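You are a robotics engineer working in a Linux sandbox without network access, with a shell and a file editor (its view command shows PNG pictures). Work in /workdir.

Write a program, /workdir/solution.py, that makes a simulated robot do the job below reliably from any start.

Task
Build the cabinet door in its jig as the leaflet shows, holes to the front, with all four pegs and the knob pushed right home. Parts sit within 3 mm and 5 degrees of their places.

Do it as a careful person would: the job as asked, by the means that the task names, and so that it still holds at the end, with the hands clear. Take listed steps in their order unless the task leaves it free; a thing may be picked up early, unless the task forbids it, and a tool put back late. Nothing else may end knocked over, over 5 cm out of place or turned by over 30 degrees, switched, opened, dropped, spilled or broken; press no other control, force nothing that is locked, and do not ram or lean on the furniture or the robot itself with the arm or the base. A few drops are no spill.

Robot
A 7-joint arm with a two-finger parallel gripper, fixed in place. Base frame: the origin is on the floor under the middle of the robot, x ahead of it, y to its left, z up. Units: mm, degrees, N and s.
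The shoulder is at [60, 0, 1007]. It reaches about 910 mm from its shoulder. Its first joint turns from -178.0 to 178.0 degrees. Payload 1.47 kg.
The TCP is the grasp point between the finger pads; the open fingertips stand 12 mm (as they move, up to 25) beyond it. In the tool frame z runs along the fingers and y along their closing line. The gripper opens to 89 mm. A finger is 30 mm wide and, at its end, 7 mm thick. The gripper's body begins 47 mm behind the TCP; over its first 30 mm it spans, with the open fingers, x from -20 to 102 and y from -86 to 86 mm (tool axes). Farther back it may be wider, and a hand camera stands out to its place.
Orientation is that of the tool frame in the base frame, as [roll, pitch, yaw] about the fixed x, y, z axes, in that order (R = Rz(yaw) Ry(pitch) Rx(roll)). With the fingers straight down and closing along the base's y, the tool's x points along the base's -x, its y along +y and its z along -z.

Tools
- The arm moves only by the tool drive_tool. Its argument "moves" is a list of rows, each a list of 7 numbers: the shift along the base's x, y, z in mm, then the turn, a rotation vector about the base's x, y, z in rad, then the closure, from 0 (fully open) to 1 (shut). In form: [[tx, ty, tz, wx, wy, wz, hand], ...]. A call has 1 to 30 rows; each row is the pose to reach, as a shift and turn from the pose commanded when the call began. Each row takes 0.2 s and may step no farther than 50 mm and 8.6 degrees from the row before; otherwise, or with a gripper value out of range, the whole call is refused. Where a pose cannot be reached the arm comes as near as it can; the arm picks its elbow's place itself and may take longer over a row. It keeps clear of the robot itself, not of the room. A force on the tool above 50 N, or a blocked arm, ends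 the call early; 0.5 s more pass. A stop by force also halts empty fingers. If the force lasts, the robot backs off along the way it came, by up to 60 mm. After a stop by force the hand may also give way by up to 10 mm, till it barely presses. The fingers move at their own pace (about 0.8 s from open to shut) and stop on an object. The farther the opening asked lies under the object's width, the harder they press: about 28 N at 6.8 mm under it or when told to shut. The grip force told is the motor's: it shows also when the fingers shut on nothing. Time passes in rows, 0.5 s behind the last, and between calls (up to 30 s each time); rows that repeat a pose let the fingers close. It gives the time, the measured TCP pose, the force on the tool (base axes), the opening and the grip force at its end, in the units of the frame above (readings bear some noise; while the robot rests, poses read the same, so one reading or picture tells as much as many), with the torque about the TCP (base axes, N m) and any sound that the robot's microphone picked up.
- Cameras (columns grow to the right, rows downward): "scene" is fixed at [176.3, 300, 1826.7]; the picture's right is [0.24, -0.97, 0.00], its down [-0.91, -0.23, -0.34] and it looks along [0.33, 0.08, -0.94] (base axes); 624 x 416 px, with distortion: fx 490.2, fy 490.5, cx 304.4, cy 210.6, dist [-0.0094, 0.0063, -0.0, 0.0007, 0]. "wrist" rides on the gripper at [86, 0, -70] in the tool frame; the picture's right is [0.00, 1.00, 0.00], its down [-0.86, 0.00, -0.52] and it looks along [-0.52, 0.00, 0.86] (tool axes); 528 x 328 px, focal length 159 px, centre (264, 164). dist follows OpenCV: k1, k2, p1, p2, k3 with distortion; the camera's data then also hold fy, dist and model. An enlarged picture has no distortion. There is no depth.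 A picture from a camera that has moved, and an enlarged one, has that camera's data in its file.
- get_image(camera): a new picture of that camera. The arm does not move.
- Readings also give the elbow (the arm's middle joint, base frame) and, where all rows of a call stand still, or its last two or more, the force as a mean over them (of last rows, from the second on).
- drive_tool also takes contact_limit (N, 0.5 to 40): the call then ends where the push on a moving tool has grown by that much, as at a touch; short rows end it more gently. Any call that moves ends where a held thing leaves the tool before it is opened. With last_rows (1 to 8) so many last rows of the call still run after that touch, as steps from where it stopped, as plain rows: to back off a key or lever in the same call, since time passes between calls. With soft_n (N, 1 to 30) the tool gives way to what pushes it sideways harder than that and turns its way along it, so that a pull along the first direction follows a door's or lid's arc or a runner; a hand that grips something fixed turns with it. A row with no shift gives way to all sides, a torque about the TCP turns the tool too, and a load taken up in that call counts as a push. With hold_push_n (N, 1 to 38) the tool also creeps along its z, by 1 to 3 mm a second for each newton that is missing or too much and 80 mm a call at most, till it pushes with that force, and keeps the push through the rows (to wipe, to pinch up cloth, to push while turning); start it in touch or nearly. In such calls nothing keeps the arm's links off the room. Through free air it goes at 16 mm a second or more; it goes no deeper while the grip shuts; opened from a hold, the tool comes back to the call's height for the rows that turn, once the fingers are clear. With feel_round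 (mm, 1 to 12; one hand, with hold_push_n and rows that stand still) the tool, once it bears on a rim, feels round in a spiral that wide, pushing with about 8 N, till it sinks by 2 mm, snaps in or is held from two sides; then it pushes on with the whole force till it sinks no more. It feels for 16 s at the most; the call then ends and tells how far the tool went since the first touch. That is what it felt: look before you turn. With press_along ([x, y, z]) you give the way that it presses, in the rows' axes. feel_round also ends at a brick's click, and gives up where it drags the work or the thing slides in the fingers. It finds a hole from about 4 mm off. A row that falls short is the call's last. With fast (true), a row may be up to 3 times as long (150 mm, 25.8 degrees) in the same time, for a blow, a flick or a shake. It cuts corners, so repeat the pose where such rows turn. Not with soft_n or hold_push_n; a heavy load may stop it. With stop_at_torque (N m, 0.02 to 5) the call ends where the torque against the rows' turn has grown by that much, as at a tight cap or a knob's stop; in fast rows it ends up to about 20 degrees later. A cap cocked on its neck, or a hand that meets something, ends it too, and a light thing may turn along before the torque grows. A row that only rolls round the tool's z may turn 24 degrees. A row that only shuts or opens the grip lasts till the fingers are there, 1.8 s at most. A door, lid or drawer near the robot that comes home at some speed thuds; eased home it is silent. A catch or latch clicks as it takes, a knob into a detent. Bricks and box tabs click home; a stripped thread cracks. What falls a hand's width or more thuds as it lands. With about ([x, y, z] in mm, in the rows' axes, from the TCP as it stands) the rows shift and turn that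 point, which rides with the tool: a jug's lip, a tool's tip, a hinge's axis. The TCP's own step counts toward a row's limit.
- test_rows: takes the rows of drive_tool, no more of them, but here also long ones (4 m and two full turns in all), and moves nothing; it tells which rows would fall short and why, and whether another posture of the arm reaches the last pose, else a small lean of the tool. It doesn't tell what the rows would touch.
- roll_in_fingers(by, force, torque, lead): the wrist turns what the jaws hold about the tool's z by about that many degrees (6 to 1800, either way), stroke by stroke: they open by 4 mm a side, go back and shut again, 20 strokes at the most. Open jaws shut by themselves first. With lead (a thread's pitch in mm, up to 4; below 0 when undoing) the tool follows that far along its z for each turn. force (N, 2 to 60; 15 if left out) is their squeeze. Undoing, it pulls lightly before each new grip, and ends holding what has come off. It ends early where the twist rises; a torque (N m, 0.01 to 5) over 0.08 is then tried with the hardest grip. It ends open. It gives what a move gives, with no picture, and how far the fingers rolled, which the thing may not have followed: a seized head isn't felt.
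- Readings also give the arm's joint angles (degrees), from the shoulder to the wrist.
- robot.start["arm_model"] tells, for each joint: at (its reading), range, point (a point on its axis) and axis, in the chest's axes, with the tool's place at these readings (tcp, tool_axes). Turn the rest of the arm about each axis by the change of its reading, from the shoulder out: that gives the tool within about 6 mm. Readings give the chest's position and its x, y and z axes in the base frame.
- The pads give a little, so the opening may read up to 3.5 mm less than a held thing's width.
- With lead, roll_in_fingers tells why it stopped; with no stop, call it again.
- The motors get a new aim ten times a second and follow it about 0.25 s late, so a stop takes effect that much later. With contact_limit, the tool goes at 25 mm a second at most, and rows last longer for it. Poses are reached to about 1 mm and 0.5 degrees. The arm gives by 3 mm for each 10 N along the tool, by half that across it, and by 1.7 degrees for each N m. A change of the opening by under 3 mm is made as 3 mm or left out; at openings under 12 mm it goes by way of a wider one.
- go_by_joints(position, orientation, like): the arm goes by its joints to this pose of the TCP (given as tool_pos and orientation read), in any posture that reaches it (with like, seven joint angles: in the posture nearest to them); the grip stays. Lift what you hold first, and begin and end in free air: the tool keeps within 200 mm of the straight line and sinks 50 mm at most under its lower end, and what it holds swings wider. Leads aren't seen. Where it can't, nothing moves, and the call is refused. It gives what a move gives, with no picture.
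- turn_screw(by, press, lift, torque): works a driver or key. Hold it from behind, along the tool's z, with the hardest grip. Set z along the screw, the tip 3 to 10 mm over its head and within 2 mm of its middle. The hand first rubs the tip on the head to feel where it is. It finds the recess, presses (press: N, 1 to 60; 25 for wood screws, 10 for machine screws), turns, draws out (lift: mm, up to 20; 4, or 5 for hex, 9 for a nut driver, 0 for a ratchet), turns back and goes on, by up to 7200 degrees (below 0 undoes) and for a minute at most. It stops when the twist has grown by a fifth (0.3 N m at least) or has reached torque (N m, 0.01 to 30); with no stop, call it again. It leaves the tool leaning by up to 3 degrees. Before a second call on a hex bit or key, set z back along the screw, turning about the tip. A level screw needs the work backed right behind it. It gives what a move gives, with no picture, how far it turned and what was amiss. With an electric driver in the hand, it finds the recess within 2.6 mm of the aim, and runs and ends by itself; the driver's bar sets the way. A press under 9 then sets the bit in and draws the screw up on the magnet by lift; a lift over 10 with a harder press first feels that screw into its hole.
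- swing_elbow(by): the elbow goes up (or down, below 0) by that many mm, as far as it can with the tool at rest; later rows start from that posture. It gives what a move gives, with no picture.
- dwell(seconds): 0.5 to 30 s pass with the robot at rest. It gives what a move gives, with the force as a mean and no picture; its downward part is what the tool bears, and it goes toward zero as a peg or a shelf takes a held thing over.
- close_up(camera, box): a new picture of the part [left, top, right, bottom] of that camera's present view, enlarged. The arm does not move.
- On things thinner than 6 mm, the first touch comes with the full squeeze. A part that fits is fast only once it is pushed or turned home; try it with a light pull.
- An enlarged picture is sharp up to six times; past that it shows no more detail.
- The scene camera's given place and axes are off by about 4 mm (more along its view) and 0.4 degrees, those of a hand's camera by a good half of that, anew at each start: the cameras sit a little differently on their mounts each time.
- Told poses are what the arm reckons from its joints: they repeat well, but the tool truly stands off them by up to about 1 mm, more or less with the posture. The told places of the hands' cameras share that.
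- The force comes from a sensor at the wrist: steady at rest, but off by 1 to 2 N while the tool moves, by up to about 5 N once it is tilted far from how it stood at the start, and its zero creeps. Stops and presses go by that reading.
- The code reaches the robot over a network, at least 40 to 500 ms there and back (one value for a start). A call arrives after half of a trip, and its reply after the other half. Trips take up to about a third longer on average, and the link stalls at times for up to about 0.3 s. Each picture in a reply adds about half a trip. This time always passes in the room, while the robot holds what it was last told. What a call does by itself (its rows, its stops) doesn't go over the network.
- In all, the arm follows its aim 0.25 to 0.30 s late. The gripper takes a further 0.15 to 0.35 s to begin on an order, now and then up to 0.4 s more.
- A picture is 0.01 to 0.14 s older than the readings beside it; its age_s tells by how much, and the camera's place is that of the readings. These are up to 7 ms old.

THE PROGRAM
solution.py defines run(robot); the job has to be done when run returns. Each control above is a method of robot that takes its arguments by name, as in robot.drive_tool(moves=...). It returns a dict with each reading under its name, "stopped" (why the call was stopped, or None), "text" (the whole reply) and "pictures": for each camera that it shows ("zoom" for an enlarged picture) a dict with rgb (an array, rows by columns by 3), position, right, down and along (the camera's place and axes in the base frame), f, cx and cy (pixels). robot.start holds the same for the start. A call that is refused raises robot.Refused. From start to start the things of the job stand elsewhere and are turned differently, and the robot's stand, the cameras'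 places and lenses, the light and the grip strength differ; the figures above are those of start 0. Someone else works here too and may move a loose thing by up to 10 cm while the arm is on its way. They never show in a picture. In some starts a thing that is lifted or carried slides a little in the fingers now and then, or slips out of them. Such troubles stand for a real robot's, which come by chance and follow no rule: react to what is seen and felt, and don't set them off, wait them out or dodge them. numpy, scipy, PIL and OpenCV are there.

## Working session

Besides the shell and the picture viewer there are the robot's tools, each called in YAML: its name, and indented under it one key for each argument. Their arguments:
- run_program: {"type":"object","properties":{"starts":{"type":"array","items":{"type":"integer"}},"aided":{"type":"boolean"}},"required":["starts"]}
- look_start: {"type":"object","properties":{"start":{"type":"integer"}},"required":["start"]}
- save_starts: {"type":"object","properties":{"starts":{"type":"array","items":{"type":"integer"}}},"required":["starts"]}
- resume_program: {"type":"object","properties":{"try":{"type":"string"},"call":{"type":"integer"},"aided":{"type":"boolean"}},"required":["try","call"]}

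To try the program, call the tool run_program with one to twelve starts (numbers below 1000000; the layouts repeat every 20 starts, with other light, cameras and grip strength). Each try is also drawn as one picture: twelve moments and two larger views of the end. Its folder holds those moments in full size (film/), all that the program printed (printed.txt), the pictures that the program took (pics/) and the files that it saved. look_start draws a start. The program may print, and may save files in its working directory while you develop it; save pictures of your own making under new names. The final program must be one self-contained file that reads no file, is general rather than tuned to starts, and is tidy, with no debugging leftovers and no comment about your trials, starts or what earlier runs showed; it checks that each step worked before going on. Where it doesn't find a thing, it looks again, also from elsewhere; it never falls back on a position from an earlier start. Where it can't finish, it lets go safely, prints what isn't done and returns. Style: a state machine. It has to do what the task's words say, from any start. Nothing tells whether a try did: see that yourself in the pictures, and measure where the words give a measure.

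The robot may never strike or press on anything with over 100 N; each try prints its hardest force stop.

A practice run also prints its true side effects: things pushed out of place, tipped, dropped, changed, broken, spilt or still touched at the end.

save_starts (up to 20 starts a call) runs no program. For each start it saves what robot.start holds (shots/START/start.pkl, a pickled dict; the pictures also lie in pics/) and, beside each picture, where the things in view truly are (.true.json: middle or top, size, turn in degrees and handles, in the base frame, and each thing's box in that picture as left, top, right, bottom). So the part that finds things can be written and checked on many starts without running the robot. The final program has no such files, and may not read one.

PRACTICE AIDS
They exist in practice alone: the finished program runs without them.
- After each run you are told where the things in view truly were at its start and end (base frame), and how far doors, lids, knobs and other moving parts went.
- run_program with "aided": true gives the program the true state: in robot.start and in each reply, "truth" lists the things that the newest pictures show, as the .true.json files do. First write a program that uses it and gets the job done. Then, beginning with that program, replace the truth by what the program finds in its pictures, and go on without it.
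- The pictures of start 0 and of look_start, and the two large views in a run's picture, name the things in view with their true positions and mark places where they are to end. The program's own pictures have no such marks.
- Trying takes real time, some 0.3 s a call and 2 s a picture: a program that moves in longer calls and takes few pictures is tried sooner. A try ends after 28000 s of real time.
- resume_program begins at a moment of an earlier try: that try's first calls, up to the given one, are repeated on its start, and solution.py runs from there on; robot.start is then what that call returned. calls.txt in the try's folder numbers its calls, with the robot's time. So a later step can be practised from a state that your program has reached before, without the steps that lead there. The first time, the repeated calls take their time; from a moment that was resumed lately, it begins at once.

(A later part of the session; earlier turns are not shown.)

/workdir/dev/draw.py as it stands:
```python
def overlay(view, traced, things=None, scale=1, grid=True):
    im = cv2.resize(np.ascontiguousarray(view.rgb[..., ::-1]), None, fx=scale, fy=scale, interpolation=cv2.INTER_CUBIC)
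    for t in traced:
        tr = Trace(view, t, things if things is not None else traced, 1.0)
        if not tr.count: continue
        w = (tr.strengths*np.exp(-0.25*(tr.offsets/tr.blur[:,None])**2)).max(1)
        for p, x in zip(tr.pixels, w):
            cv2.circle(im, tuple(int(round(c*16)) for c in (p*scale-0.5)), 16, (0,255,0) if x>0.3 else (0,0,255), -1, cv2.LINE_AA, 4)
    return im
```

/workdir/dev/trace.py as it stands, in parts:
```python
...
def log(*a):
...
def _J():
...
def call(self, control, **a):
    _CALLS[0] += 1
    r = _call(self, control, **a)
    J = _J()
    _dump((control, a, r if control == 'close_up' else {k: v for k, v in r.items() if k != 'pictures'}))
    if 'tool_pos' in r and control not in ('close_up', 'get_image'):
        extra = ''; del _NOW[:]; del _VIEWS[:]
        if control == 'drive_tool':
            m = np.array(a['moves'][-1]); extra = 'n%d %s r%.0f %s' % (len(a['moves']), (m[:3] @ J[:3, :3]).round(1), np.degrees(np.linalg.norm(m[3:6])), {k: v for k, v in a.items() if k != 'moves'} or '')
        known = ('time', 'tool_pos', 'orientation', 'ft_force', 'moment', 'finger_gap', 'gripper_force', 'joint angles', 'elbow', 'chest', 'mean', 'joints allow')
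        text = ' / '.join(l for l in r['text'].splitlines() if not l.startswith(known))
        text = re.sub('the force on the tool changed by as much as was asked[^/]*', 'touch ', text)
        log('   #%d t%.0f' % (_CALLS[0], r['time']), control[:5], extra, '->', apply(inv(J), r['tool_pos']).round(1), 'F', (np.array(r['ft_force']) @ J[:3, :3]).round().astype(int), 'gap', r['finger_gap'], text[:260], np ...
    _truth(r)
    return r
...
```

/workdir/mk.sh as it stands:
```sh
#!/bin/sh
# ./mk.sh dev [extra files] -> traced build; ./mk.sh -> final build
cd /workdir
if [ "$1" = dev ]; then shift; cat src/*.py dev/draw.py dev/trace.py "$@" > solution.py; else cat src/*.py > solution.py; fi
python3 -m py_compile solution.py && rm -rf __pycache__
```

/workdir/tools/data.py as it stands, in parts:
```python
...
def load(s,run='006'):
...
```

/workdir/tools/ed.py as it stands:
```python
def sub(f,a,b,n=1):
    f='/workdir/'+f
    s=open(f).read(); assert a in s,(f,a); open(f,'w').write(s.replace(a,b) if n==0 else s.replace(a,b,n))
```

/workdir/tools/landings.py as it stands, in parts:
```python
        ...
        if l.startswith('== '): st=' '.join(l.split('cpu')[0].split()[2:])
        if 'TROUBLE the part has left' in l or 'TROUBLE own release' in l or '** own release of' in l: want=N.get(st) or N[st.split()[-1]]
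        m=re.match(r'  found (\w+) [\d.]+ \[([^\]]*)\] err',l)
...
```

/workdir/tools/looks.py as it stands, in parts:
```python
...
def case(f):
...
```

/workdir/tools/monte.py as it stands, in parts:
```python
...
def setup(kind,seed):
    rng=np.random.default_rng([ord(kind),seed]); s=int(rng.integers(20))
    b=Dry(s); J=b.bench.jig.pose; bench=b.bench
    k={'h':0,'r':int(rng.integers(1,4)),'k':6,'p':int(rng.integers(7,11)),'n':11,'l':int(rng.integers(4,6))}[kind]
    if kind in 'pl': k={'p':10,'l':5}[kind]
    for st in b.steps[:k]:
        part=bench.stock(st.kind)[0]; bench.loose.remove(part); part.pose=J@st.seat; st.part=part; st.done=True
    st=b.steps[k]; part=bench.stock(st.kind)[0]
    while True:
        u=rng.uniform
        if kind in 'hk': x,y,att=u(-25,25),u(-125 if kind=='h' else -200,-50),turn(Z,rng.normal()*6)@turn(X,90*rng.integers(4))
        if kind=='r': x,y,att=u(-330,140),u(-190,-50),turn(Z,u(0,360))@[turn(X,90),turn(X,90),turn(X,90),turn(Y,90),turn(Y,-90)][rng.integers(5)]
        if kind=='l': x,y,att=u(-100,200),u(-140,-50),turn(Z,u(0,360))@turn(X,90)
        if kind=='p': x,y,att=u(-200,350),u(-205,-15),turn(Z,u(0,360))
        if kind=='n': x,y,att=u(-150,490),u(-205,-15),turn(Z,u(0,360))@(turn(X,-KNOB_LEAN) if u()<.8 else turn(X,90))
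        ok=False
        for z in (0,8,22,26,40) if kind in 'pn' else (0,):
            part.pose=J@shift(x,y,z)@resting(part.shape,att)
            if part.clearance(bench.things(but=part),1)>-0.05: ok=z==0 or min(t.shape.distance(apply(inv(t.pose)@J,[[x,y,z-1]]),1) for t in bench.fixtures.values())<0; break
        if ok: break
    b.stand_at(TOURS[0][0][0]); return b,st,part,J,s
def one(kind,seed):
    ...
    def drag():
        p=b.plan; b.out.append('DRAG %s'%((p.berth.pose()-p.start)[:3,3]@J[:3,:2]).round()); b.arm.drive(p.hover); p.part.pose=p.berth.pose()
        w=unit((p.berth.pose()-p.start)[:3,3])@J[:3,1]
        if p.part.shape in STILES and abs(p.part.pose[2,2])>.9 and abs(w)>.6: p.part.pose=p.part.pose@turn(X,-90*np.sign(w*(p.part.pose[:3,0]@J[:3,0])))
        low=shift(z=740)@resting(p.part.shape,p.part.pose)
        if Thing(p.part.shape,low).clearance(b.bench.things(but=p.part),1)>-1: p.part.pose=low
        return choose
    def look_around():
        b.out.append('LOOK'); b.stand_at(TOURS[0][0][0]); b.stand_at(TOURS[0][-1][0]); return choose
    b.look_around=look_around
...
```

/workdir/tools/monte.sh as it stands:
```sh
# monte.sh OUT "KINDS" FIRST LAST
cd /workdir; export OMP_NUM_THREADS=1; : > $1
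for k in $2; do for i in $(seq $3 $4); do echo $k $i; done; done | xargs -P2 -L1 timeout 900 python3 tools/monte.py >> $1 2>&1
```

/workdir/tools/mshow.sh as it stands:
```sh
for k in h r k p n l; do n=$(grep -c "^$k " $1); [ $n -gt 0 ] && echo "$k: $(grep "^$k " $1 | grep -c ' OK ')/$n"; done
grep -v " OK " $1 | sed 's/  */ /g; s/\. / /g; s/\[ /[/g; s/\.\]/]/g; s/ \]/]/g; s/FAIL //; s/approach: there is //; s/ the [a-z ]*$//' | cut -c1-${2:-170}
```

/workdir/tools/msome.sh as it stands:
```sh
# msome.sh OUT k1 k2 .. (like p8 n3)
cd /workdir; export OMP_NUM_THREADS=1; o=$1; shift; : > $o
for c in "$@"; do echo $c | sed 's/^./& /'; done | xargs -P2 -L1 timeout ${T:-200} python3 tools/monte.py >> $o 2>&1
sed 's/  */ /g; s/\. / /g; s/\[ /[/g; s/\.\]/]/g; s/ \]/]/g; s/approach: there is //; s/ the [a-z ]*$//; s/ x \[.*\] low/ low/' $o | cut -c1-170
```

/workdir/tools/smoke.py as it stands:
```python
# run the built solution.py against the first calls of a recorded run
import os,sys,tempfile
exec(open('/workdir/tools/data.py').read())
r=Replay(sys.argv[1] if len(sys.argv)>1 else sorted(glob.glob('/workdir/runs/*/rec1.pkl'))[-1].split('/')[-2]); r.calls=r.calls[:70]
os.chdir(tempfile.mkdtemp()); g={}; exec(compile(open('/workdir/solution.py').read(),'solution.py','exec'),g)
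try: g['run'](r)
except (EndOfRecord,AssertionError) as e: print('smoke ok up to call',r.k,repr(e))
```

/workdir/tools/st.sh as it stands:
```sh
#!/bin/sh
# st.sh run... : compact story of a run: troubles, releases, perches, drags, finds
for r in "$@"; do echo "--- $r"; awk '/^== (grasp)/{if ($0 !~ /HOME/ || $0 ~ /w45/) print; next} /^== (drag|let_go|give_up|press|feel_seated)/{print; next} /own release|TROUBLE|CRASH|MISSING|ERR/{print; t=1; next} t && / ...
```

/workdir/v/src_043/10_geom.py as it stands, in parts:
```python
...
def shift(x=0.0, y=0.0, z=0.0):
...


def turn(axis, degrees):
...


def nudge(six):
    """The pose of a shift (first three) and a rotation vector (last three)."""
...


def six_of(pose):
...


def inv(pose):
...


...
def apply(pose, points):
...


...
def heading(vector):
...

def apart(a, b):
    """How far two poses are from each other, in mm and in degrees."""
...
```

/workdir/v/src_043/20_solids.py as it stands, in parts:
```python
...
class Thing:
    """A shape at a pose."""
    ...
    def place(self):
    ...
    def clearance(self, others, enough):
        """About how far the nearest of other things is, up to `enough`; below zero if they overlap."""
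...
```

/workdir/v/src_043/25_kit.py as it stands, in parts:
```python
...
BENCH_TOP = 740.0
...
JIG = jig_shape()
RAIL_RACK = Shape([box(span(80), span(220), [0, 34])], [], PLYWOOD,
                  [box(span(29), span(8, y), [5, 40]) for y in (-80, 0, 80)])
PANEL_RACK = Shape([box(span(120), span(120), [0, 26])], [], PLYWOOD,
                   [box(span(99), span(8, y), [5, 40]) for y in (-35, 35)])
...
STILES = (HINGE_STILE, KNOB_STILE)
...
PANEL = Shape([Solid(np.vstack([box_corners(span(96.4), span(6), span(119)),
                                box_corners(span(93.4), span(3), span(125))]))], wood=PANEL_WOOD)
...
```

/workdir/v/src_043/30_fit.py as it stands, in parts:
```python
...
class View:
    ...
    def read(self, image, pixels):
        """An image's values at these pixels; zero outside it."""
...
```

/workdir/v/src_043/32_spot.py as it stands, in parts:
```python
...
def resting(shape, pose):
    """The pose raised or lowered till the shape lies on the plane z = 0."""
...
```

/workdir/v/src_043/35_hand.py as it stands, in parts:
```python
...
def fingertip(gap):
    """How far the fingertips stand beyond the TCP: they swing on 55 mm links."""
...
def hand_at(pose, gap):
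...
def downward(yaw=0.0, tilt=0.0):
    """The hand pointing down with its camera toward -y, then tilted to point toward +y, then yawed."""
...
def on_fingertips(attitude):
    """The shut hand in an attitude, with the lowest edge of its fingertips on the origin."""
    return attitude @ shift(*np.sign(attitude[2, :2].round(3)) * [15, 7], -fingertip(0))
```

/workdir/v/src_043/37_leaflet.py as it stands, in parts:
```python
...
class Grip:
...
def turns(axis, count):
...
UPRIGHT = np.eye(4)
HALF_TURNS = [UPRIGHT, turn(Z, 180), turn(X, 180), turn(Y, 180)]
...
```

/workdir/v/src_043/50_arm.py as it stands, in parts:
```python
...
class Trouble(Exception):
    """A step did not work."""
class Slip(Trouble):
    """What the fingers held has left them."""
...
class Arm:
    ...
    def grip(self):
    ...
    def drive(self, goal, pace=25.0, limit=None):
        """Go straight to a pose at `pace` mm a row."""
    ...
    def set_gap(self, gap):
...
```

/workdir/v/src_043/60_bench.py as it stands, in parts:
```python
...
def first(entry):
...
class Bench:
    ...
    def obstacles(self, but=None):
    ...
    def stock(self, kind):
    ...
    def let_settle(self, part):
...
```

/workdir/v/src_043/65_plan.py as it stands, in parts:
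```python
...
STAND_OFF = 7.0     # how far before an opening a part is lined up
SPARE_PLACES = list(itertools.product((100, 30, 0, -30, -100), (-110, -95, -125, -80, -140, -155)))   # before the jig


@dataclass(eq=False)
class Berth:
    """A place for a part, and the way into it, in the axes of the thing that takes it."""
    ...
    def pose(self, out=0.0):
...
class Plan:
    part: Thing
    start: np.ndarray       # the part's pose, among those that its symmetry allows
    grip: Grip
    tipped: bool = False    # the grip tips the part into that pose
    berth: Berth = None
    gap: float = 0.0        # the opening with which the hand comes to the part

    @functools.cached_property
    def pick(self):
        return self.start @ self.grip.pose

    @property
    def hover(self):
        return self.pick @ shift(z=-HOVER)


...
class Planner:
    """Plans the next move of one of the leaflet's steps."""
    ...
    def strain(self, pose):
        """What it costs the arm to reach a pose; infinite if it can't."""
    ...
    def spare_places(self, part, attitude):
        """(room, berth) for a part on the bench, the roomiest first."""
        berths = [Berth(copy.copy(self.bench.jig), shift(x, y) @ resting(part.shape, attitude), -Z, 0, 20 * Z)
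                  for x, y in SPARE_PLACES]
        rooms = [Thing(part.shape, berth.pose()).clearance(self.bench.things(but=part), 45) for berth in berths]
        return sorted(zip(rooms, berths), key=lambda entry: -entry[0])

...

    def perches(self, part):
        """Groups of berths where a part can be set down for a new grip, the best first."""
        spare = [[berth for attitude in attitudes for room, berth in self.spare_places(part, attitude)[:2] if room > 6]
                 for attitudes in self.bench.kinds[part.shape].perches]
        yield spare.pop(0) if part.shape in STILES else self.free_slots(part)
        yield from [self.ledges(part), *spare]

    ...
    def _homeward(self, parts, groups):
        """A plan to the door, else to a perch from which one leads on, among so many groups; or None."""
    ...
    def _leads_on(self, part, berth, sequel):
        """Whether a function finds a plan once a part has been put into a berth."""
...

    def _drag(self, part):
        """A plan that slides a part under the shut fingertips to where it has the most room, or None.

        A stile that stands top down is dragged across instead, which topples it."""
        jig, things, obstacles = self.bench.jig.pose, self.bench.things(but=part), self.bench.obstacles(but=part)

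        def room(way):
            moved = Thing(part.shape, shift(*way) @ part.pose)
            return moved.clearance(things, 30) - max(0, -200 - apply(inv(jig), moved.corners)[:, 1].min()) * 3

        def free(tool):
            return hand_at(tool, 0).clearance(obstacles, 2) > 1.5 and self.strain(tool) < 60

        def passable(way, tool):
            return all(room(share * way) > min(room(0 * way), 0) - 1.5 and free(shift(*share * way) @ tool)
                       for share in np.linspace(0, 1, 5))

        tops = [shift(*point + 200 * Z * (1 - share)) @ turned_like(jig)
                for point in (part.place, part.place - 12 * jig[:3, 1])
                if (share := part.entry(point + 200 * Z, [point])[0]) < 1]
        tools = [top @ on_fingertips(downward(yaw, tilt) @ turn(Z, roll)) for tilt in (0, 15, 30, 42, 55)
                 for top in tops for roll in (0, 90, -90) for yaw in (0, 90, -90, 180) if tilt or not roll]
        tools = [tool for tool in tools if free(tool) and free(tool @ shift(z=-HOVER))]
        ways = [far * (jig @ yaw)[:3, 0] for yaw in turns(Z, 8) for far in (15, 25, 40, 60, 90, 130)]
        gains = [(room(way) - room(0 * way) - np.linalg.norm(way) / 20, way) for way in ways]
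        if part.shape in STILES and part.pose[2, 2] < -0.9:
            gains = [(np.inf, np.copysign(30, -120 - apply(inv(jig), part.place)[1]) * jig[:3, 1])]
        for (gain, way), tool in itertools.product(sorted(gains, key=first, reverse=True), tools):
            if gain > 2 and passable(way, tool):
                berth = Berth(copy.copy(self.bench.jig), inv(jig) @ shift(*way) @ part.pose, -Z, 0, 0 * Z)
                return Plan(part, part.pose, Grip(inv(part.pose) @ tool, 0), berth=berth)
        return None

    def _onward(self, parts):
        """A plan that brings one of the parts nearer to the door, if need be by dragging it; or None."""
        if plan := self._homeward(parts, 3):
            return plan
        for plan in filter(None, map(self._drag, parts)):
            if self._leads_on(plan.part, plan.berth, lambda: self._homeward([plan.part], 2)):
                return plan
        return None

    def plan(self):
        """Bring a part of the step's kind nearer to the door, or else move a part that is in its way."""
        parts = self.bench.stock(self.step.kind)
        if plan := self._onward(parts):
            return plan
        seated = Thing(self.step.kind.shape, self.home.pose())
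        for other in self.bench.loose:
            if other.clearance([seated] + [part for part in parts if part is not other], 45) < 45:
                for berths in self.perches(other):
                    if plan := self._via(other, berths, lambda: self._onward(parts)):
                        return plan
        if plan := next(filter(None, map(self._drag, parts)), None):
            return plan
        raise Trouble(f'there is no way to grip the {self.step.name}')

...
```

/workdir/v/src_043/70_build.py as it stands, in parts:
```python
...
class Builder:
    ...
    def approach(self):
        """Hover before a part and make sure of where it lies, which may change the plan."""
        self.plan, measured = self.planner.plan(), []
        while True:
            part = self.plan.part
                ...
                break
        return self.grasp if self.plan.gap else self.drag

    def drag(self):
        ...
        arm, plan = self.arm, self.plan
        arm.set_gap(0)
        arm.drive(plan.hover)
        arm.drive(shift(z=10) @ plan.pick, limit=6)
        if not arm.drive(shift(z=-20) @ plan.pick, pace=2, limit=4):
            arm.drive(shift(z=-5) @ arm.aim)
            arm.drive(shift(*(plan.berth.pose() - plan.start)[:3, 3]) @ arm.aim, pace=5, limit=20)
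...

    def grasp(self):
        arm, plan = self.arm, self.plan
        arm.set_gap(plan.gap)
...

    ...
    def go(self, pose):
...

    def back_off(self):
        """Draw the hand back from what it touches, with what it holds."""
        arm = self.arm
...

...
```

View /workdir/runs/043_start350/film.png

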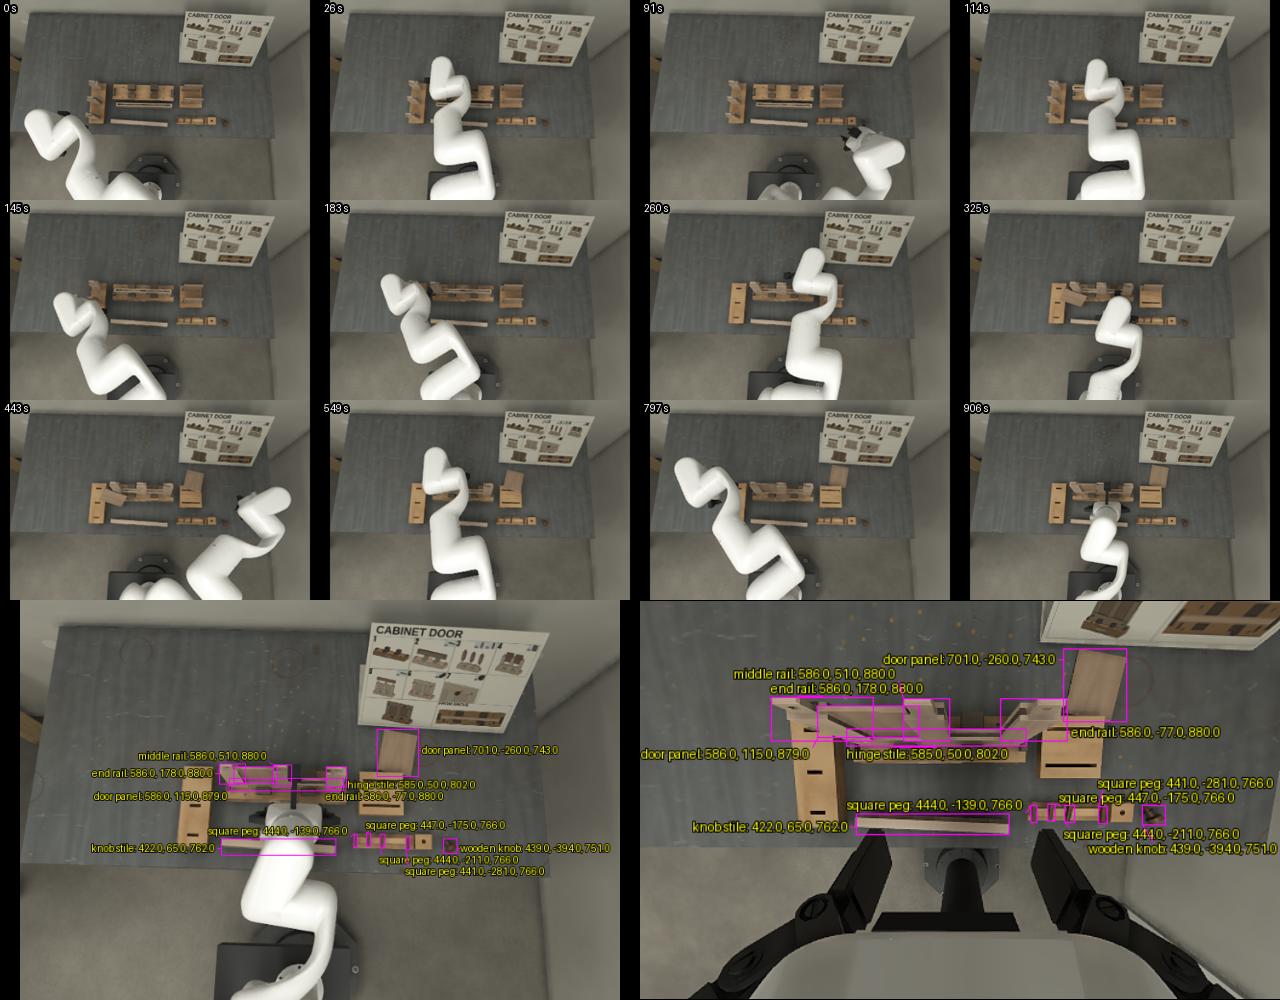

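```bash
cd /workdir && cat > /tmp/e.py <<'E'
exec(open('/workdir/tools/ed.py').read())
sub('src/35_hand.py','''    return attitude @ shift(*np.sign(attitude[2, :2].round(3)) * [15, 7], -fingertip(0))
''','''    return attitude @ shift(*np.sign(attitude[2, :2].round(3)) * [15, 7], -fingertip(0))


def levering(tool, pivot, angle):
    """The hand's pose once it has raised the edge at its fingertips about a pivot; it leans a little as it rises."""
    edge = pivot @ shift(*(apply(inv(pivot), tool[:3, 3]) + [0, 15, -fingertip(FORK_GAP)]))
    return pivot @ turn(X, -angle) @ inv(pivot) @ edge @ turn(X, 1.2 * angle) @ inv(edge) @ tool
''')
sub('src/35_hand.py','''LENS = ''','''FORK_GAP = 40.0     # the opening with which both fingertips push an edge
LENS = ''')
sub('src/65_plan.py','''    gap: float = 0.0        # the opening with which the hand comes to the part
''','''    gap: float = 0.0        # the opening with which the hand comes to the part
    means: str = 'grasp'    # or 'drag', or 'lever'
''')
sub('src/65_plan.py','''    def _drag(self, part):
''','''    def _free(self, part, tool, gap):
        """Whether the hand that slides a part can stand at a pose."""
        return hand_at(tool, gap).clearance(self.bench.obstacles(but=part), 2) > 1.5 and self.strain(tool) < 60

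    def _lever(self, part):
        """A plan that pushes a flat panel against a wall, where it can be levered upright and then taken; or None."""
        things = self.bench.things(but=part)
        for berth, symmetry, yaw in itertools.product(self.walls(part), HALF_TURNS, (0, 180)):
            start, pivot = part.pose @ symmetry, berth.host.pose
            tool = pivot @ shift(0, 2 * berth.seat[1, 3] - 24, fingertip(FORK_GAP)) @ downward(yaw)
            plan = Plan(part, start, Grip(inv(berth.pose()) @ tool, 0), berth=berth, gap=FORK_GAP, means='lever')
            path = [start @ nudge(share * six_of(inv(start) @ berth.pose())) for share in np.linspace(0, 1, 7)]
            tools = [plan.hover, *(path @ plan.grip.pose), *(levering(tool, pivot, angle) for angle in (30, 60, 90))]
            if (apart(start, berth.pose())[1] < 46 and all(Thing(PANEL, pose).clearance(things, 0) > -3 for pose in path)
                    and all(self._free(part, tool, FORK_GAP) for tool in tools)
                    and self._leads_on(part, replace(berth, seat=turn(X, -90) @ berth.seat),
                                       lambda: self._homeward([part], 2))):
                return plan
        return None

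    def _drags(self, part):
''')
sub('src/65_plan.py','''        """A plan that slides a part under the shut fingertips to where it has the most room, or None.
''','''        """Plans that slide a part under the shut fingertips to where it has more room, the best first.
''')
sub('src/65_plan.py','''        jig, things, obstacles = self.bench.jig.pose, self.bench.things(but=part), self.bench.obstacles(but=part)

        def room(way):
            moved = Thing(part.shape, shift(*way) @ part.pose)
            return moved.clearance(things, 30) - max(0, -200 - apply(inv(jig), moved.corners)[:, 1].min()) * 3

        def free(tool):
            return hand_at(tool, 0).clearance(obstacles, 2) > 1.5 and self.strain(tool) < 60

        def passable(way, tool):
            return all(room(share * way) > min(room(0 * way), 0) - 1.5 and free(shift(*share * way) @ tool)
                       for share in np.linspace(0, 1, 5))
''','''        jig, things = self.bench.jig.pose, self.bench.things(but=part)
        free = functools.partial(self._free, part, gap=0)

        def room(way):
            moved = Thing(part.shape, shift(*way) @ part.pose)
            depths = apply(inv(jig), moved.corners)[:, 1]
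            return moved.clearance(things, 30) - 3 * np.abs(depths - depths.clip(-200, 120)).max()

        def passable(way, tool):
            return all(room(share * way) > min(room(0 * way), 0) - 1.5 and free(shift(*share * way) @ tool)
                       for share in np.linspace(0, 1, 5))
''')
sub('src/65_plan.py','''        for (gain, way), tool in itertools.product(sorted(gains, key=first, reverse=True), tools):
            if gain > 2 and passable(way, tool):
                berth = Berth(copy.copy(self.bench.jig), inv(jig) @ shift(*way) @ part.pose, -Z, 0, 0 * Z)
                return Plan(part, part.pose, Grip(inv(part.pose) @ tool, 0), berth=berth)
        return None

    def _onward(self, parts):
        """A plan that brings one of the parts nearer to the door, if need be by dragging it; or None."""
        if plan := self._homeward(parts, 3):
            return plan
        for plan in filter(None, map(self._drag, parts)):
            if self._leads_on(plan.part, plan.berth, lambda: self._homeward([plan.part], 2)):
                return plan
        return None
''','''        for gain, way in sorted(gains, key=first, reverse=True):
            berth = Berth(copy.copy(self.bench.jig), inv(jig) @ shift(*way) @ part.pose, -Z, 0, 0 * Z)
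            for tool in itertools.islice((tool for tool in tools if gain > 2 and passable(way, tool)), 1):
                yield Plan(part, part.pose, Grip(inv(part.pose) @ tool, 0), berth=berth, means='drag')

    def _onward(self, parts):
        """A plan that brings one of the parts nearer to the door, if need be by levering or dragging it; or None."""
        if plan := self._homeward(parts, 3) or next(filter(None, map(self._lever, parts)), None):
            return plan
        for part in parts:
            for plan in itertools.islice(self._drags(part), 4):
                if self._leads_on(part, plan.berth, lambda: self._homeward([part], 2) or self._lever(part)):
                    return plan
        return None
''')
sub('src/65_plan.py','''        if plan := next(filter(None, map(self._drag, parts)), None):''','''        if plan := next(itertools.chain(*map(self._drags, parts)), None):''')
sub('src/65_plan.py','''    def perches(self, part):
''','''    def walls(self, part):
        """Berths for a flat panel against the sides of the racks and the jig that lie ahead of it, the nearest first.

        The host's origin is the pivot about which the panel can be raised there, and its y points into the wall."""
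        berths, flat = [], part.shape is PANEL and part.place[2] < BENCH_TOP + 6
        for shape, yaw in itertools.product((RAIL_RACK, PANEL_RACK, JIG), turns(Z, 4)) if flat else []:
            axes, low = self.bench.fixtures[shape].pose @ yaw, apply(inv(yaw), shape.corners).min(axis=0)
            x, y, _ = apply(inv(axes), part.place)
            for along in np.unique(np.clip([x - 12, x, x + 12], low[0] + 35, -low[0] - 35)):
                host = Thing(shape, axes @ shift(along, low[1] - 3, 3))
                if abs(along - x) < (low[1] - y - 30) / 3:
                    berths += [Berth(host, shift(y=3) @ turn(X, 90) @ resting(PANEL, edge), Y, 10, 0 * Y)
                               for edge in (UPRIGHT, turn(Y, 90))]
        return sorted(berths, key=lambda berth: apart(berth.pose(), part.pose)[0])

    def perches(self, part):
''')
sub('src/70_build.py','''        return self.grasp if self.plan.gap else self.drag
''','''        return getattr(self, self.plan.means)
''')
sub('src/70_build.py','''        arm.set_gap(0)
        arm.drive(plan.hover)
        arm.drive(shift(z=10) @ plan.pick, limit=6)
        if not arm.drive(shift(z=-20) @ plan.pick, pace=2, limit=4):
''','''        if self.touch_down():
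''')
sub('src/70_build.py','''    def grasp(self):
''','''    def lever(self):
        """Push a flat panel against a wall by its edge; if it lay there already, raise that edge till it stands."""
        arm, plan, berth = self.arm, self.plan, self.plan.berth
        pivot, flush = berth.host.pose, np.less(apart(plan.start, berth.pose()), [berth.mouth, 6]).all()
        if not self.touch_down() or (arm.aim - plan.pick)[2, 3] > 1:
            raise Trouble('the fingers did not find the bench beside the panel')
        arm.drive(shift(z=2.5) @ arm.aim)
        idle = arm.force
        arm.drive(berth.pose(-14) @ inv(plan.start) @ arm.aim, limit=6)
        tool, plan.part.pose = arm.aim, berth.pose()
        for angle in [0, 0, *range(0, 91, 5)] if flush else []:
            push = (idle - arm.force) @ (pivot @ turn(X, -angle))[:3, 1]
            tool = shift(*np.clip(1 - push / 8, -1, 1) * berth.inward) @ tool
            arm.drive(levering(tool, pivot, angle))
            plan.part.pose = pivot @ turn(X, -angle) @ berth.seat
        arm.drive(shift(*8 * (Z if flush else -berth.inward)) @ arm.aim, pace=1)
        arm.drive(shift(z=30) @ arm.aim)
        return self.choose

    def grasp(self):
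''')
sub('src/70_build.py','''    def back_off(self):
''','''    def touch_down(self):
        """Lower the fingertips where the plan says; tell whether they came to bear on something."""
        arm, plan = self.arm, self.plan
        arm.set_gap(plan.gap)
        arm.drive(plan.hover)
        arm.drive(shift(z=10) @ plan.pick, limit=6)
        return not arm.drive(shift(z=-20) @ plan.pick, pace=2, limit=4)

    def back_off(self):
''')
sub('tools/monte.py','''    def look_around():
''','''    def lever():
        p=b.plan; flush=np.less(apart(p.start,p.berth.pose()),[10,6]).all(); b.out.append('DRAG-%s %s%s'%('LEVER' if flush else 'PUSH',(inv(J)@p.berth.pose())[:2,3].round(),'LS'[int(p.berth.seat[1,3]>-50)])); b.arm.drive(p.hover); b.arm.drive(shift(z=100)@p.berth.pose()@p.grip.pose)
        p.part.pose=p.berth.host.pose@turn(X,-90*flush)@p.berth.seat
        return choose
    b.lever=lever
    def look_around():
''')
E
python3 /tmp/e.py; awk 'length>120' src/*.py; grep -n "drag" dev/trace.py tools/st.sh; time sh tools/msome.sh /tmp/m.txt l1 l2 l3 l4 l5 l6 l7 l8
```

```text
            if (apart(start, berth.pose())[1] < 46 and all(Thing(PANEL, pose).clearance(things, 0) > -3 for pose in path)
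dev/trace.py:104:for _n in 'find_jig calibrate survey approach grasp fit press check inspect recover finish give_up look_around carry release drag let_go feel_seated trace_slip'.split():
tools/st.sh:2:# st.sh run... : compact story of a run: troubles, releases, perches, drags, finds
tools/st.sh:3:for r in "$@"; do echo "--- $r"; awk '/^== (grasp)/{if ($0 !~ /HOME/ || $0 ~ /w45/) print; next} /^== (drag|let_go|give_up|press|feel_seated)/{print; next} /own release|TROUBLE|CRASH|MISSING|ERR/{print; t=1; next} t && /^  found/{print} t==1 && /TRUE/{print; t=2}' /workdir/runs/$r/log.txt | sed 's/  */ /g; s/\[ /[/g; s/ \]/]/g; s/mounts.*)]//; s/; the commanded.*//' | cut -c1-${W:-150}; done
l 1 L8 4s OK right panel [34 -96 3] low-96 DRAG-PUSH [-142 -96]L|DRAG-LEVER [-142 -96]L|PAN 
l 2 L5 4s OK right panel [80 -96 3] low-96 DRAG-PUSH [-142 -96]L|DRAG-LEVER [-142 -96]L|PAN 
l 3 L1 5s OK right panel [66 -107 3] low-107 DRAG-PUSH [-143 -107]L|DRAG-LEVER [-142 -107]L|PAN 
l 5 L8 4s OK right panel [24 -91 3] low-91 DRAG-PUSH [-142 -91]L|DRAG-LEVER [-142 -91]L|PAN 
l 4 L0 62s OK right panel [-91 -97 3] low-97 DRAG-PUSH [-143 -97]L|DRAG-LEVER [-143 -97]L|PAN 
real	6m56.183s
user	11m18.410s
sys	0m0.454s
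```

```bash
cd /workdir && sed -i 's/release drag let_go/release drag lever let_go/' dev/trace.py && sed -i 's/(drag|let_go/(drag|lever|let_go/' tools/st.sh && cat > tools/lev.py <<'E'
# lev.py SEED.. : what the planner makes of a flat panel, with times
import sys
A=sys.argv[1:]; sys.argv=sys.argv[:1]
exec(open('/workdir/tools/monte.py').read())
for a in A:
    b,st,part,J,s=setup('l',int(a)); P=Planner(b.arm,b.bench,st); p=inv(J)@part.pose
    print('case',a,'L%d'%s,p[:2,3].round(),'long axis %.0f'%heading(p[:3,2]),'stile',six_of(inv(J)@b.bench.stock(b.steps[6].kind)[0].pose).round()[[0,1,5]])
    lo=P._leads_on
    def spy(part,berth,sequel):
        t=time.time(); r=lo(part,berth,sequel)
        if berth.way is Y: print('   leads',(inv(J)@berth.pose())[:3,3].round(),r,'%.0fs'%(time.time()-t),flush=True)
        return r
    P._leads_on=spy
    t=time.time(); r=P._homeward([part],3); print('  home',r is not None,'%.1fs'%(time.time()-t),flush=True)
    t=time.time(); r=P._lever(part); print('  lever',r and (inv(J)@r.berth.pose())[:2,3].round(),len(P.walls(part)),'%.1fs'%(time.time()-t),flush=True)
E
export OMP_NUM_THREADS=1; (timeout 280 python3 tools/lev.py 4 6 9 10 11 > /tmp/a.txt 2>&1 &  timeout 280 python3 tools/lev.py 7 8 12 13 14 > /tmp/b.txt 2>&1; wait); cat /tmp/a.txt /tmp/b.txt
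```

```text
case 4 L0 [-91. -97.] long axis 175 stile [ -33. -166.   -3.]
  home False 0.9s
   leads [-202.  -97.   62.] True 16s
  lever [-143.  -97.] 10 15.9s
case 6 L18 [ 120. -108.] long axis 91 stile [  29. -180.   -5.]
  home False 0.9s
  lever None 12 0.2s
case 9 L17 [119. -94.] long axis 176 stile [  10. -148.   -7.]
  home False 0.9s
  lever None 8 0.1s
```

```bash
cd /workdir && cat > /tmp/e.py <<'E'
exec(open('/workdir/tools/ed.py').read())
sub('src/65_plan.py','''SPARE_PLACES = list(itertools.product((100, 30, 0, -30, -100), (-110, -95, -125, -80, -140, -155)))   # before the jig
''','''SPARE_PLACES = list(itertools.product((100, 30, 0, -30, -100), (-110, -95, -125, -80, -140, -155)))   # before the jig
STILE_PLACES = [(0, -172), (0, -188)]       # more of them, for a stile only
''')
sub('src/65_plan.py','''for x, y in SPARE_PLACES]''','''for x, y in SPARE_PLACES + STILE_PLACES * (part.shape in STILES)]''')
sub('src/65_plan.py','''            if (apart(start, berth.pose())[1] < 46 and all(Thing(PANEL, pose).clearance(things, 0) > -3 for pose in path)
                    and all(self._free(part, tool, FORK_GAP) for tool in tools)
''','''            if (apart(start, berth.pose())[1] < 46 and all(self._free(part, pose, FORK_GAP) for pose in tools)
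                    and all(Thing(PANEL, pose).clearance(things, 0) > -3 for pose in path)
''')
sub('tools/monte.py',"x,y,att=u(-100,200),u(-140,-50),turn(Z,u(0,360))@turn(X,90)","x,y,att=*((u(-100,200),u(-140,-50)) if seed<100 and u()>.002 else (u(-100,420),u(-140,110))),turn(Z,u(0,360))@turn(X,90)")
sub('tools/monte.py',"if part.clearance(bench.things(but=part),1)>-0.05:","if part.clearance(bench.obstacles(but=part),1)>-0.05:")
E
python3 /tmp/e.py; time T=250 sh tools/msome.sh /tmp/m.txt l6 l9 l7 l8 l10 l11
```

```text
l 6 L18 4s OK right panel [-42 -103 3] low-103 DRAG-PUSH [-142 -103]L|DRAG-LEVER [-142 -103]L|PAN 
l 7 L9 15s FAIL right panel [409 73 3] low0 DRAG [28 -28]|LOO|LOO|LOO|LOO|LOO|LOO|LOO no way to grip
l 8 L7 8s OK right panel [406 -65 3] low-79 DRAG [42 42]|DRAG-PUSH [383 -23]L|DRAG-LEVER [383 -23]L|PAN 
l 10 L7 18s FAIL right panel [398 87 3] low0 DRAG [42 -42]|LOO|LOO|LOO|LOO|LOO|LOO|LOO no way to grip
l 11 L8 4s OK right panel [-93 -101 3] low-101 DRAG-PUSH [-142 -101]L|DRAG-LEVER [-142 -101]L|PAN 
l 9 L17 114s OK right panel [102 -97 3] low-188 KNO P|DRAG [-18 -18]|DRAG-PUSH [-143 -115]L|DRAG-LEVER [-143 -115]L|PAN 
real	1m55.335s
user	2m55.972s
sys	0m0.265s
```

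```bash
cd /workdir && cat > tools/fcases.py <<'E'
# collect real panel landings (layout, step index, pose, knob stile pose, other panel) from the logs -> data/fcases.pkl
import glob,re,pickle
C=[]
for f in sorted(glob.glob('runs/0*/log.txt')):
    if f<'runs/026': continue
    s=int(f.split('start')[1].split('/')[0])%20; ks=None; want=False; st=''
    for l in open(f):
        if l.startswith('== '): st=' '.join(l.split('cpu')[0].split()[2:])
        if ('TROUBLE the part has left' in l or 'own release' in l) and 'panel' in st: want=True
        m=re.match(r'  found (\w+) [\d.]+ \[([^\]]*)\] err',l)
        if m:
            v=[float(x) for x in m.group(2).split()]
            if m.group(1)=='KNOB_STILE': ks=v
            if m.group(1)=='PANEL' and want and not (abs(v[0]-260)<4 and abs(v[2]-69)<3): C.append((s,4+('right' in st),v,ks,f.split('/')[1])); want=False
        if l.startswith('== grasp'): want=False
pickle.dump(C,open('data/fcases.pkl','wb')); print(len(C))
E
python3 tools/fcases.py; cat > /tmp/e.py <<'E'
exec(open('/workdir/tools/ed.py').read())
sub('tools/monte.py',"s=int(rng.integers(20))\n","s=int(rng.integers(20))\n    if kind=='f': case=pickle.load(open('/workdir/data/fcases.pkl','rb'))[seed]; s=case[0]\n")
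sub('tools/monte.py',"'l':int(rng.integers(4,6))}[kind]","'l':int(rng.integers(4,6)),'f':5}[kind]")
sub('tools/monte.py',"    while True:\n","""    if kind=='f':
        part.pose=J@nudge(np.array(case[2])); bench.stock(b.steps[6].kind)[0].pose=J@nudge(np.array(case[3]))
    while kind!='f':
""")
sub('tools/monte.py',"        low=shift(z=740)","        b.bench.let_settle(p.part)\n        low=shift(z=740)")
sub('tools/monte.sh',"p n l;","p n l f;",0) if 'p n l;' in open('tools/monte.sh').read() else sub('tools/mshow.sh',"p n l;","p n l f;",0)
E
python3 /tmp/e.py; (sh tools/monte.sh /tmp/mf.txt f 0 42 > /dev/null 2>&1 &) ; sleep 560; sed 's/  */ /g; s/ x \[.*\] low/ low/' /tmp/mf.txt | cut -c1-150
```

```text
43
f 0 L3 3s OK right panel [ -90. -110. 31.] low-133 PAN P|PAN 
f 2 L1 13s OK right panel [-60. -38. 57.] low-144 PAN P|PAN P|PAN 
f 3 L1 3s OK right panel [-106. -59. 42.] low-84 PAN P|PAN 
f 4 L2 3s OK right panel [-40. -98. 29.] low-133 PAN P|PAN 
f 5 L2 4s OK right panel [-49. -97. 36.] low-131 PAN P|PAN 
f 6 L3 5s OK right panel [ 114. -105. 30.] low-129 PAN P|PAN 
f 7 L3 4s OK right panel [ 40. -85. 26.] low-105 PAN P|PAN 
f 1 L0 42s OK right panel [ 150. -119. 17.] low-120 PAN P|PAN 
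f 9 L5 5s FAIL right panel [-67. -97. 32.] low-112 PAN P|LOO|LOO|LOO|LOO|LOO|LOO|LOO|LOO|LOO|LOO|LOO|LOO|LOO|LOO|LOO|LOO|LOO|LOO OOR [-11.91 75.12 16.
f 10 L7 4s OK right panel [194. -65. 32.] low-89 PAN P|PAN 
f 8 L5 14s OK right panel [-76. -69. 37.] low-140 PAN P|PAN P|PAN 
f 11 L10 3s OK right panel [ 9. -86. 23.] low-86 PAN P|PAN 
f 12 L10 4s OK right panel [ 36. -98. 3.] low-98 DRAG-PUSH [-142. -98.]L|DRAG-LEVER [-142. -98.]L|PAN 
f 14 L18 5s OK right panel [ 363. -144. 27.] low-151 PAN P|PAN 
f 15 L1 3s OK right panel [-70. -40. 62.] low-64 PAN P|PAN 
f 13 L12 18s FAIL right panel [235. 76. 23.] low0 DRAG [ -0. -40.]|LOO|LOO|LOO|LOO|LOO|LOO|LOO approach: there is no way to grip the right panel
f 16 L2 20s OK right panel [-66. -39. 56.] low-141 PAN P|PAN P|PAN 
f 17 L3 21s OK right panel [-148. -37. 72.] low-128 PAN P|PAN P|PAN 
f 19 L7 4s OK right panel [155. -35. 59.] low-65 PAN P|PAN 
f 18 L5 13s OK right panel [241. -53. 74.] low-95 PAN 
f 20 L10 16s OK right panel [300. -42. 74.] low-125 PAN 
f 21 L12 20s OK right panel [ 53. -106. 3.] low-106 DRAG-PUSH [-157. -106.]S|DRAG-LEVER [-157. -106.]S|PAN 
f 23 L2 4s OK right panel [ -67. -106. 32.] low-134 PAN P|PAN 
f 22 L1 15s OK right panel [-66. -39. 56.] low-122 PAN P|PAN P|PAN 
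f 24 L4 4s OK right panel [-66. -37. 57.] low-80 DRAG [-42. -42.]|PAN 
f 25 L6 3s OK right panel [ 38. -93. 24.] low-93 PAN P|PAN 
f 26 L6 3s OK right panel [ 26. -88. 26.] low-88 PAN P|PAN 
f 28 L8 5s OK right panel [ 134. -121. 33.] low-121 PAN 
f 27 L7 6s OK right panel [156. -35. 58.] low-53 PAN P|PAN 
f 29 L9 2s OK right panel [228. -10. 77.] low-50 PAN P|PAN 
f 31 L15 4s OK right panel [153. -40. 58.] low-70 PAN P|PAN 
f 30 L10 7s OK right panel [140. -35. 57.] low-85 PAN 
f 33 L18 1s OK right panel [256. 13. 89.] low-50 PAN 
f 34 L19 8s OK right panel [-48. -56. 37.] low-75 DRAG [ -0. -40.]|PAN P|PAN 
f 35 L1 1s OK right panel [ 7. -51. 63.] low-51 PAN 
f 36 L2 6s OK right panel [352. -44. 66.] low-54 PAN 
f 37 L3 3s OK right panel [ 50. -54. 49.] low-64 PAN 
f 38 L3 4s OK right panel [ 69. -93. 4.] low-93 DRAG-PUSH [-143. -93.]L|DRAG-LEVER [-143. -93.]L|PAN 
f 39 L5 4s FAIL right panel [ 43. -104. 27.] low-119 PAN P|LOO|LOO|LOO|LOO|LOO|LOO|LOO|LOO|LOO|LOO|LOO|LOO|LOO|LOO|LOO|LOO|LOO|LOO OOR [-10.48 76.72 1
f 40 L10 1s OK right panel [210. -45. 95.] low-50 PAN 
f 41 L10 5s OK right panel [-157. -36. 62.] low-66 PAN P|PAN 
f 42 L10 14s OK right panel [278. 83. 20.] low-113 PAN P|PAN P|PAN 
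f 32 L17 58s OK right panel [ 272. -123. 33.] low-132 PAN P|PAN 
```

```bash
cd /workdir && cat > dev/flatp.py <<'E'
# ======================= dev: lay each panel flat on the bench by an own release; stop after the knob stile ==========
_F = {'rng': None, 'todo': {4, 5}}
_carry = Builder.carry
@functools.wraps(_carry)
def carry(self):
    arm = self.arm
    if _F['rng'] is None:
        _F['rng'] = np.random.default_rng(int(np.asarray(arm.robot.start['pictures']['scene']['rgb']).sum()) % 100000)
    rng = _F['rng']; k = self.steps.index(self.step)
    if k == 5 and _F['todo'] and arm.held.shape is PANEL and self.plan.berth.final:
        n = _F['todo'].pop()
        J = self.bench.jig.pose; part = arm.held
        stile = apply(inv(J), self.bench.stock(self.steps[6].kind)[0].place)[1]
        for _ in range(60):
            mode = rng.choice(['x', 'x', 'x', 'right'] + ['y'] * 9 * int(stile < -178))
            foot = {'x': shift(rng.uniform(-40, 80), -95) @ turn(Z, rng.choice([-90, 90]) + rng.normal() * 10),
                    'right': shift(rng.uniform(335, 380), rng.uniform(-40, 20)) @ turn(Z, 90 + rng.normal() * 25),
                    'y': shift(rng.uniform(-80, 100), -46)}[mode]
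            goal = J @ foot @ turn(X, 30) @ shift(z=68)
            goal = min((goal @ flip for flip in turns(Z, 2)), key=lambda g: self.planner.strain(g @ inv(arm.in_hand)))
            if arm.clearance(goal @ inv(arm.in_hand), self.bench.obstacles(part), 2) < 1 or hand_at(goal @ inv(arm.in_hand), 40).clearance(self.bench.obstacles(part), 5) < 5: continue
            try: self.go(goal @ inv(arm.in_hand))
            except NoWay: continue
            log('** own release of', self.step.name, 'at', apply(inv(_J()), part.place).round(), mode)
            arm.held = None
            arm.set_gap(30); arm.drive(arm.aim @ shift(z=-70))
            raise Slip('own release')
    return _carry(self)
Builder.carry = carry
_choose = Builder.choose
@functools.wraps(_choose)
def choose(self):
    return None if self.steps[6].part else _choose(self)
Builder.choose = choose
E
./mk.sh dev && OMP_NUM_THREADS=1 timeout 550 python3 tools/smoke.py 028_start148 | tail -5; ./mk.sh dev dev/flatp.py; sed -n 60,135p dev/trace.py | cut -c1-220
```

```text
smoke ok up to call 70 EndOfRecord()
    p = part.pose; del _VIEWS[:]
    s = _sight(self, part, *a, **k); host = self.plan.berth.host
    _draw(_VIEWS, [part, host], [host] + [t for t in self.bench.things() if t not in self.bench.door and t.shape is not host.shape])
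    log('  M%03d sight %.2f' % (_N[0], s), _moved(part, p), _err(part), 'host', six_of(inv(self.plan.berth.nominal) @ host.pose).round(1), 'proud %.1f' % self.plan.berth.proud(part))
    return s
Builder.sight = sight
_confirm = Bench.confirm
def confirm(self, views, part):
    p = part.pose; del _RATED[:]
    s = _confirm(self, views, part)
    _draw(views, [part], self.things())
    log('  M%03d confirm' % _N[0], s, ' '.join(_RATED), _moved(part, p), _err(part))
    return s
Bench.confirm = confirm
_RATED = []
_examine = Swarm.examine
def examine(self, pose, level, **k):
    r, t = _examine(self, pose, level, **k); t.r = r; _RATED.append('%.0f%s' % (100 * r, '' if level else '/')); return r, t
Swarm.examine = examine
_take = Bench.take_stock
def take_stock(self, views, doubted):
    old = self.loose[:]
    _take(self, views, doubted)
    _draw([views[k] for k in (0, -3, -5, -2)], self.things(), self.things())
    log('  M%03d stock' % _N[0], len(self.loose), 'mounts', [six_of(m.pose).round(1) for m in _B[0].eyes.mounts.values()], 'MISSING %s' % [NAMES[id(k.shape)] for k in self.kinds.values() if self.missing(k)] if len(self.l
    for part in self.loose:
        if part not in old or 'ERR' in _err(part): log('  found' if part not in old else '  kept', _name(part), '%.2f' % part.r, six_of(inv(_J()) @ part.pose).round(), _err(part))
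Bench.take_stock = take_stock
_init = Builder.__init__
def init(self, robot):
    _init(self, robot); _B[0] = self; _dump(robot.start)
Builder.__init__ = init
def _wrap(name):
    f = getattr(Builder, name)
    @functools.wraps(f)
    def g(self, *a, **k):
        log('==', name, self.step.name if self.step else '', 'cpu %.0f' % time.process_time(),
            'grip w%d c%.0f gap %d %s %s' % (self.plan.grip.width, self.plan.grip.cost, self.plan.gap, (inv(_J()) @ self.plan.pick)[:3, 2].round(2), 'HOME' if self.plan.berth.final else 'perch') if name == 'grasp' else '
        try: return f(self, *a, **k)
        except Trouble as t:
            log('!! TROUBLE', t); raise
        except Exception:
            log('!! CRASH', traceback.format_exc()); raise
    setattr(Builder, name, g)
for _n in 'find_jig calibrate survey approach grasp fit press check inspect recover finish give_up look_around carry release drag lever let_go feel_seated trace_slip'.split():
    if hasattr(Builder, _n): _wrap(_n)
```

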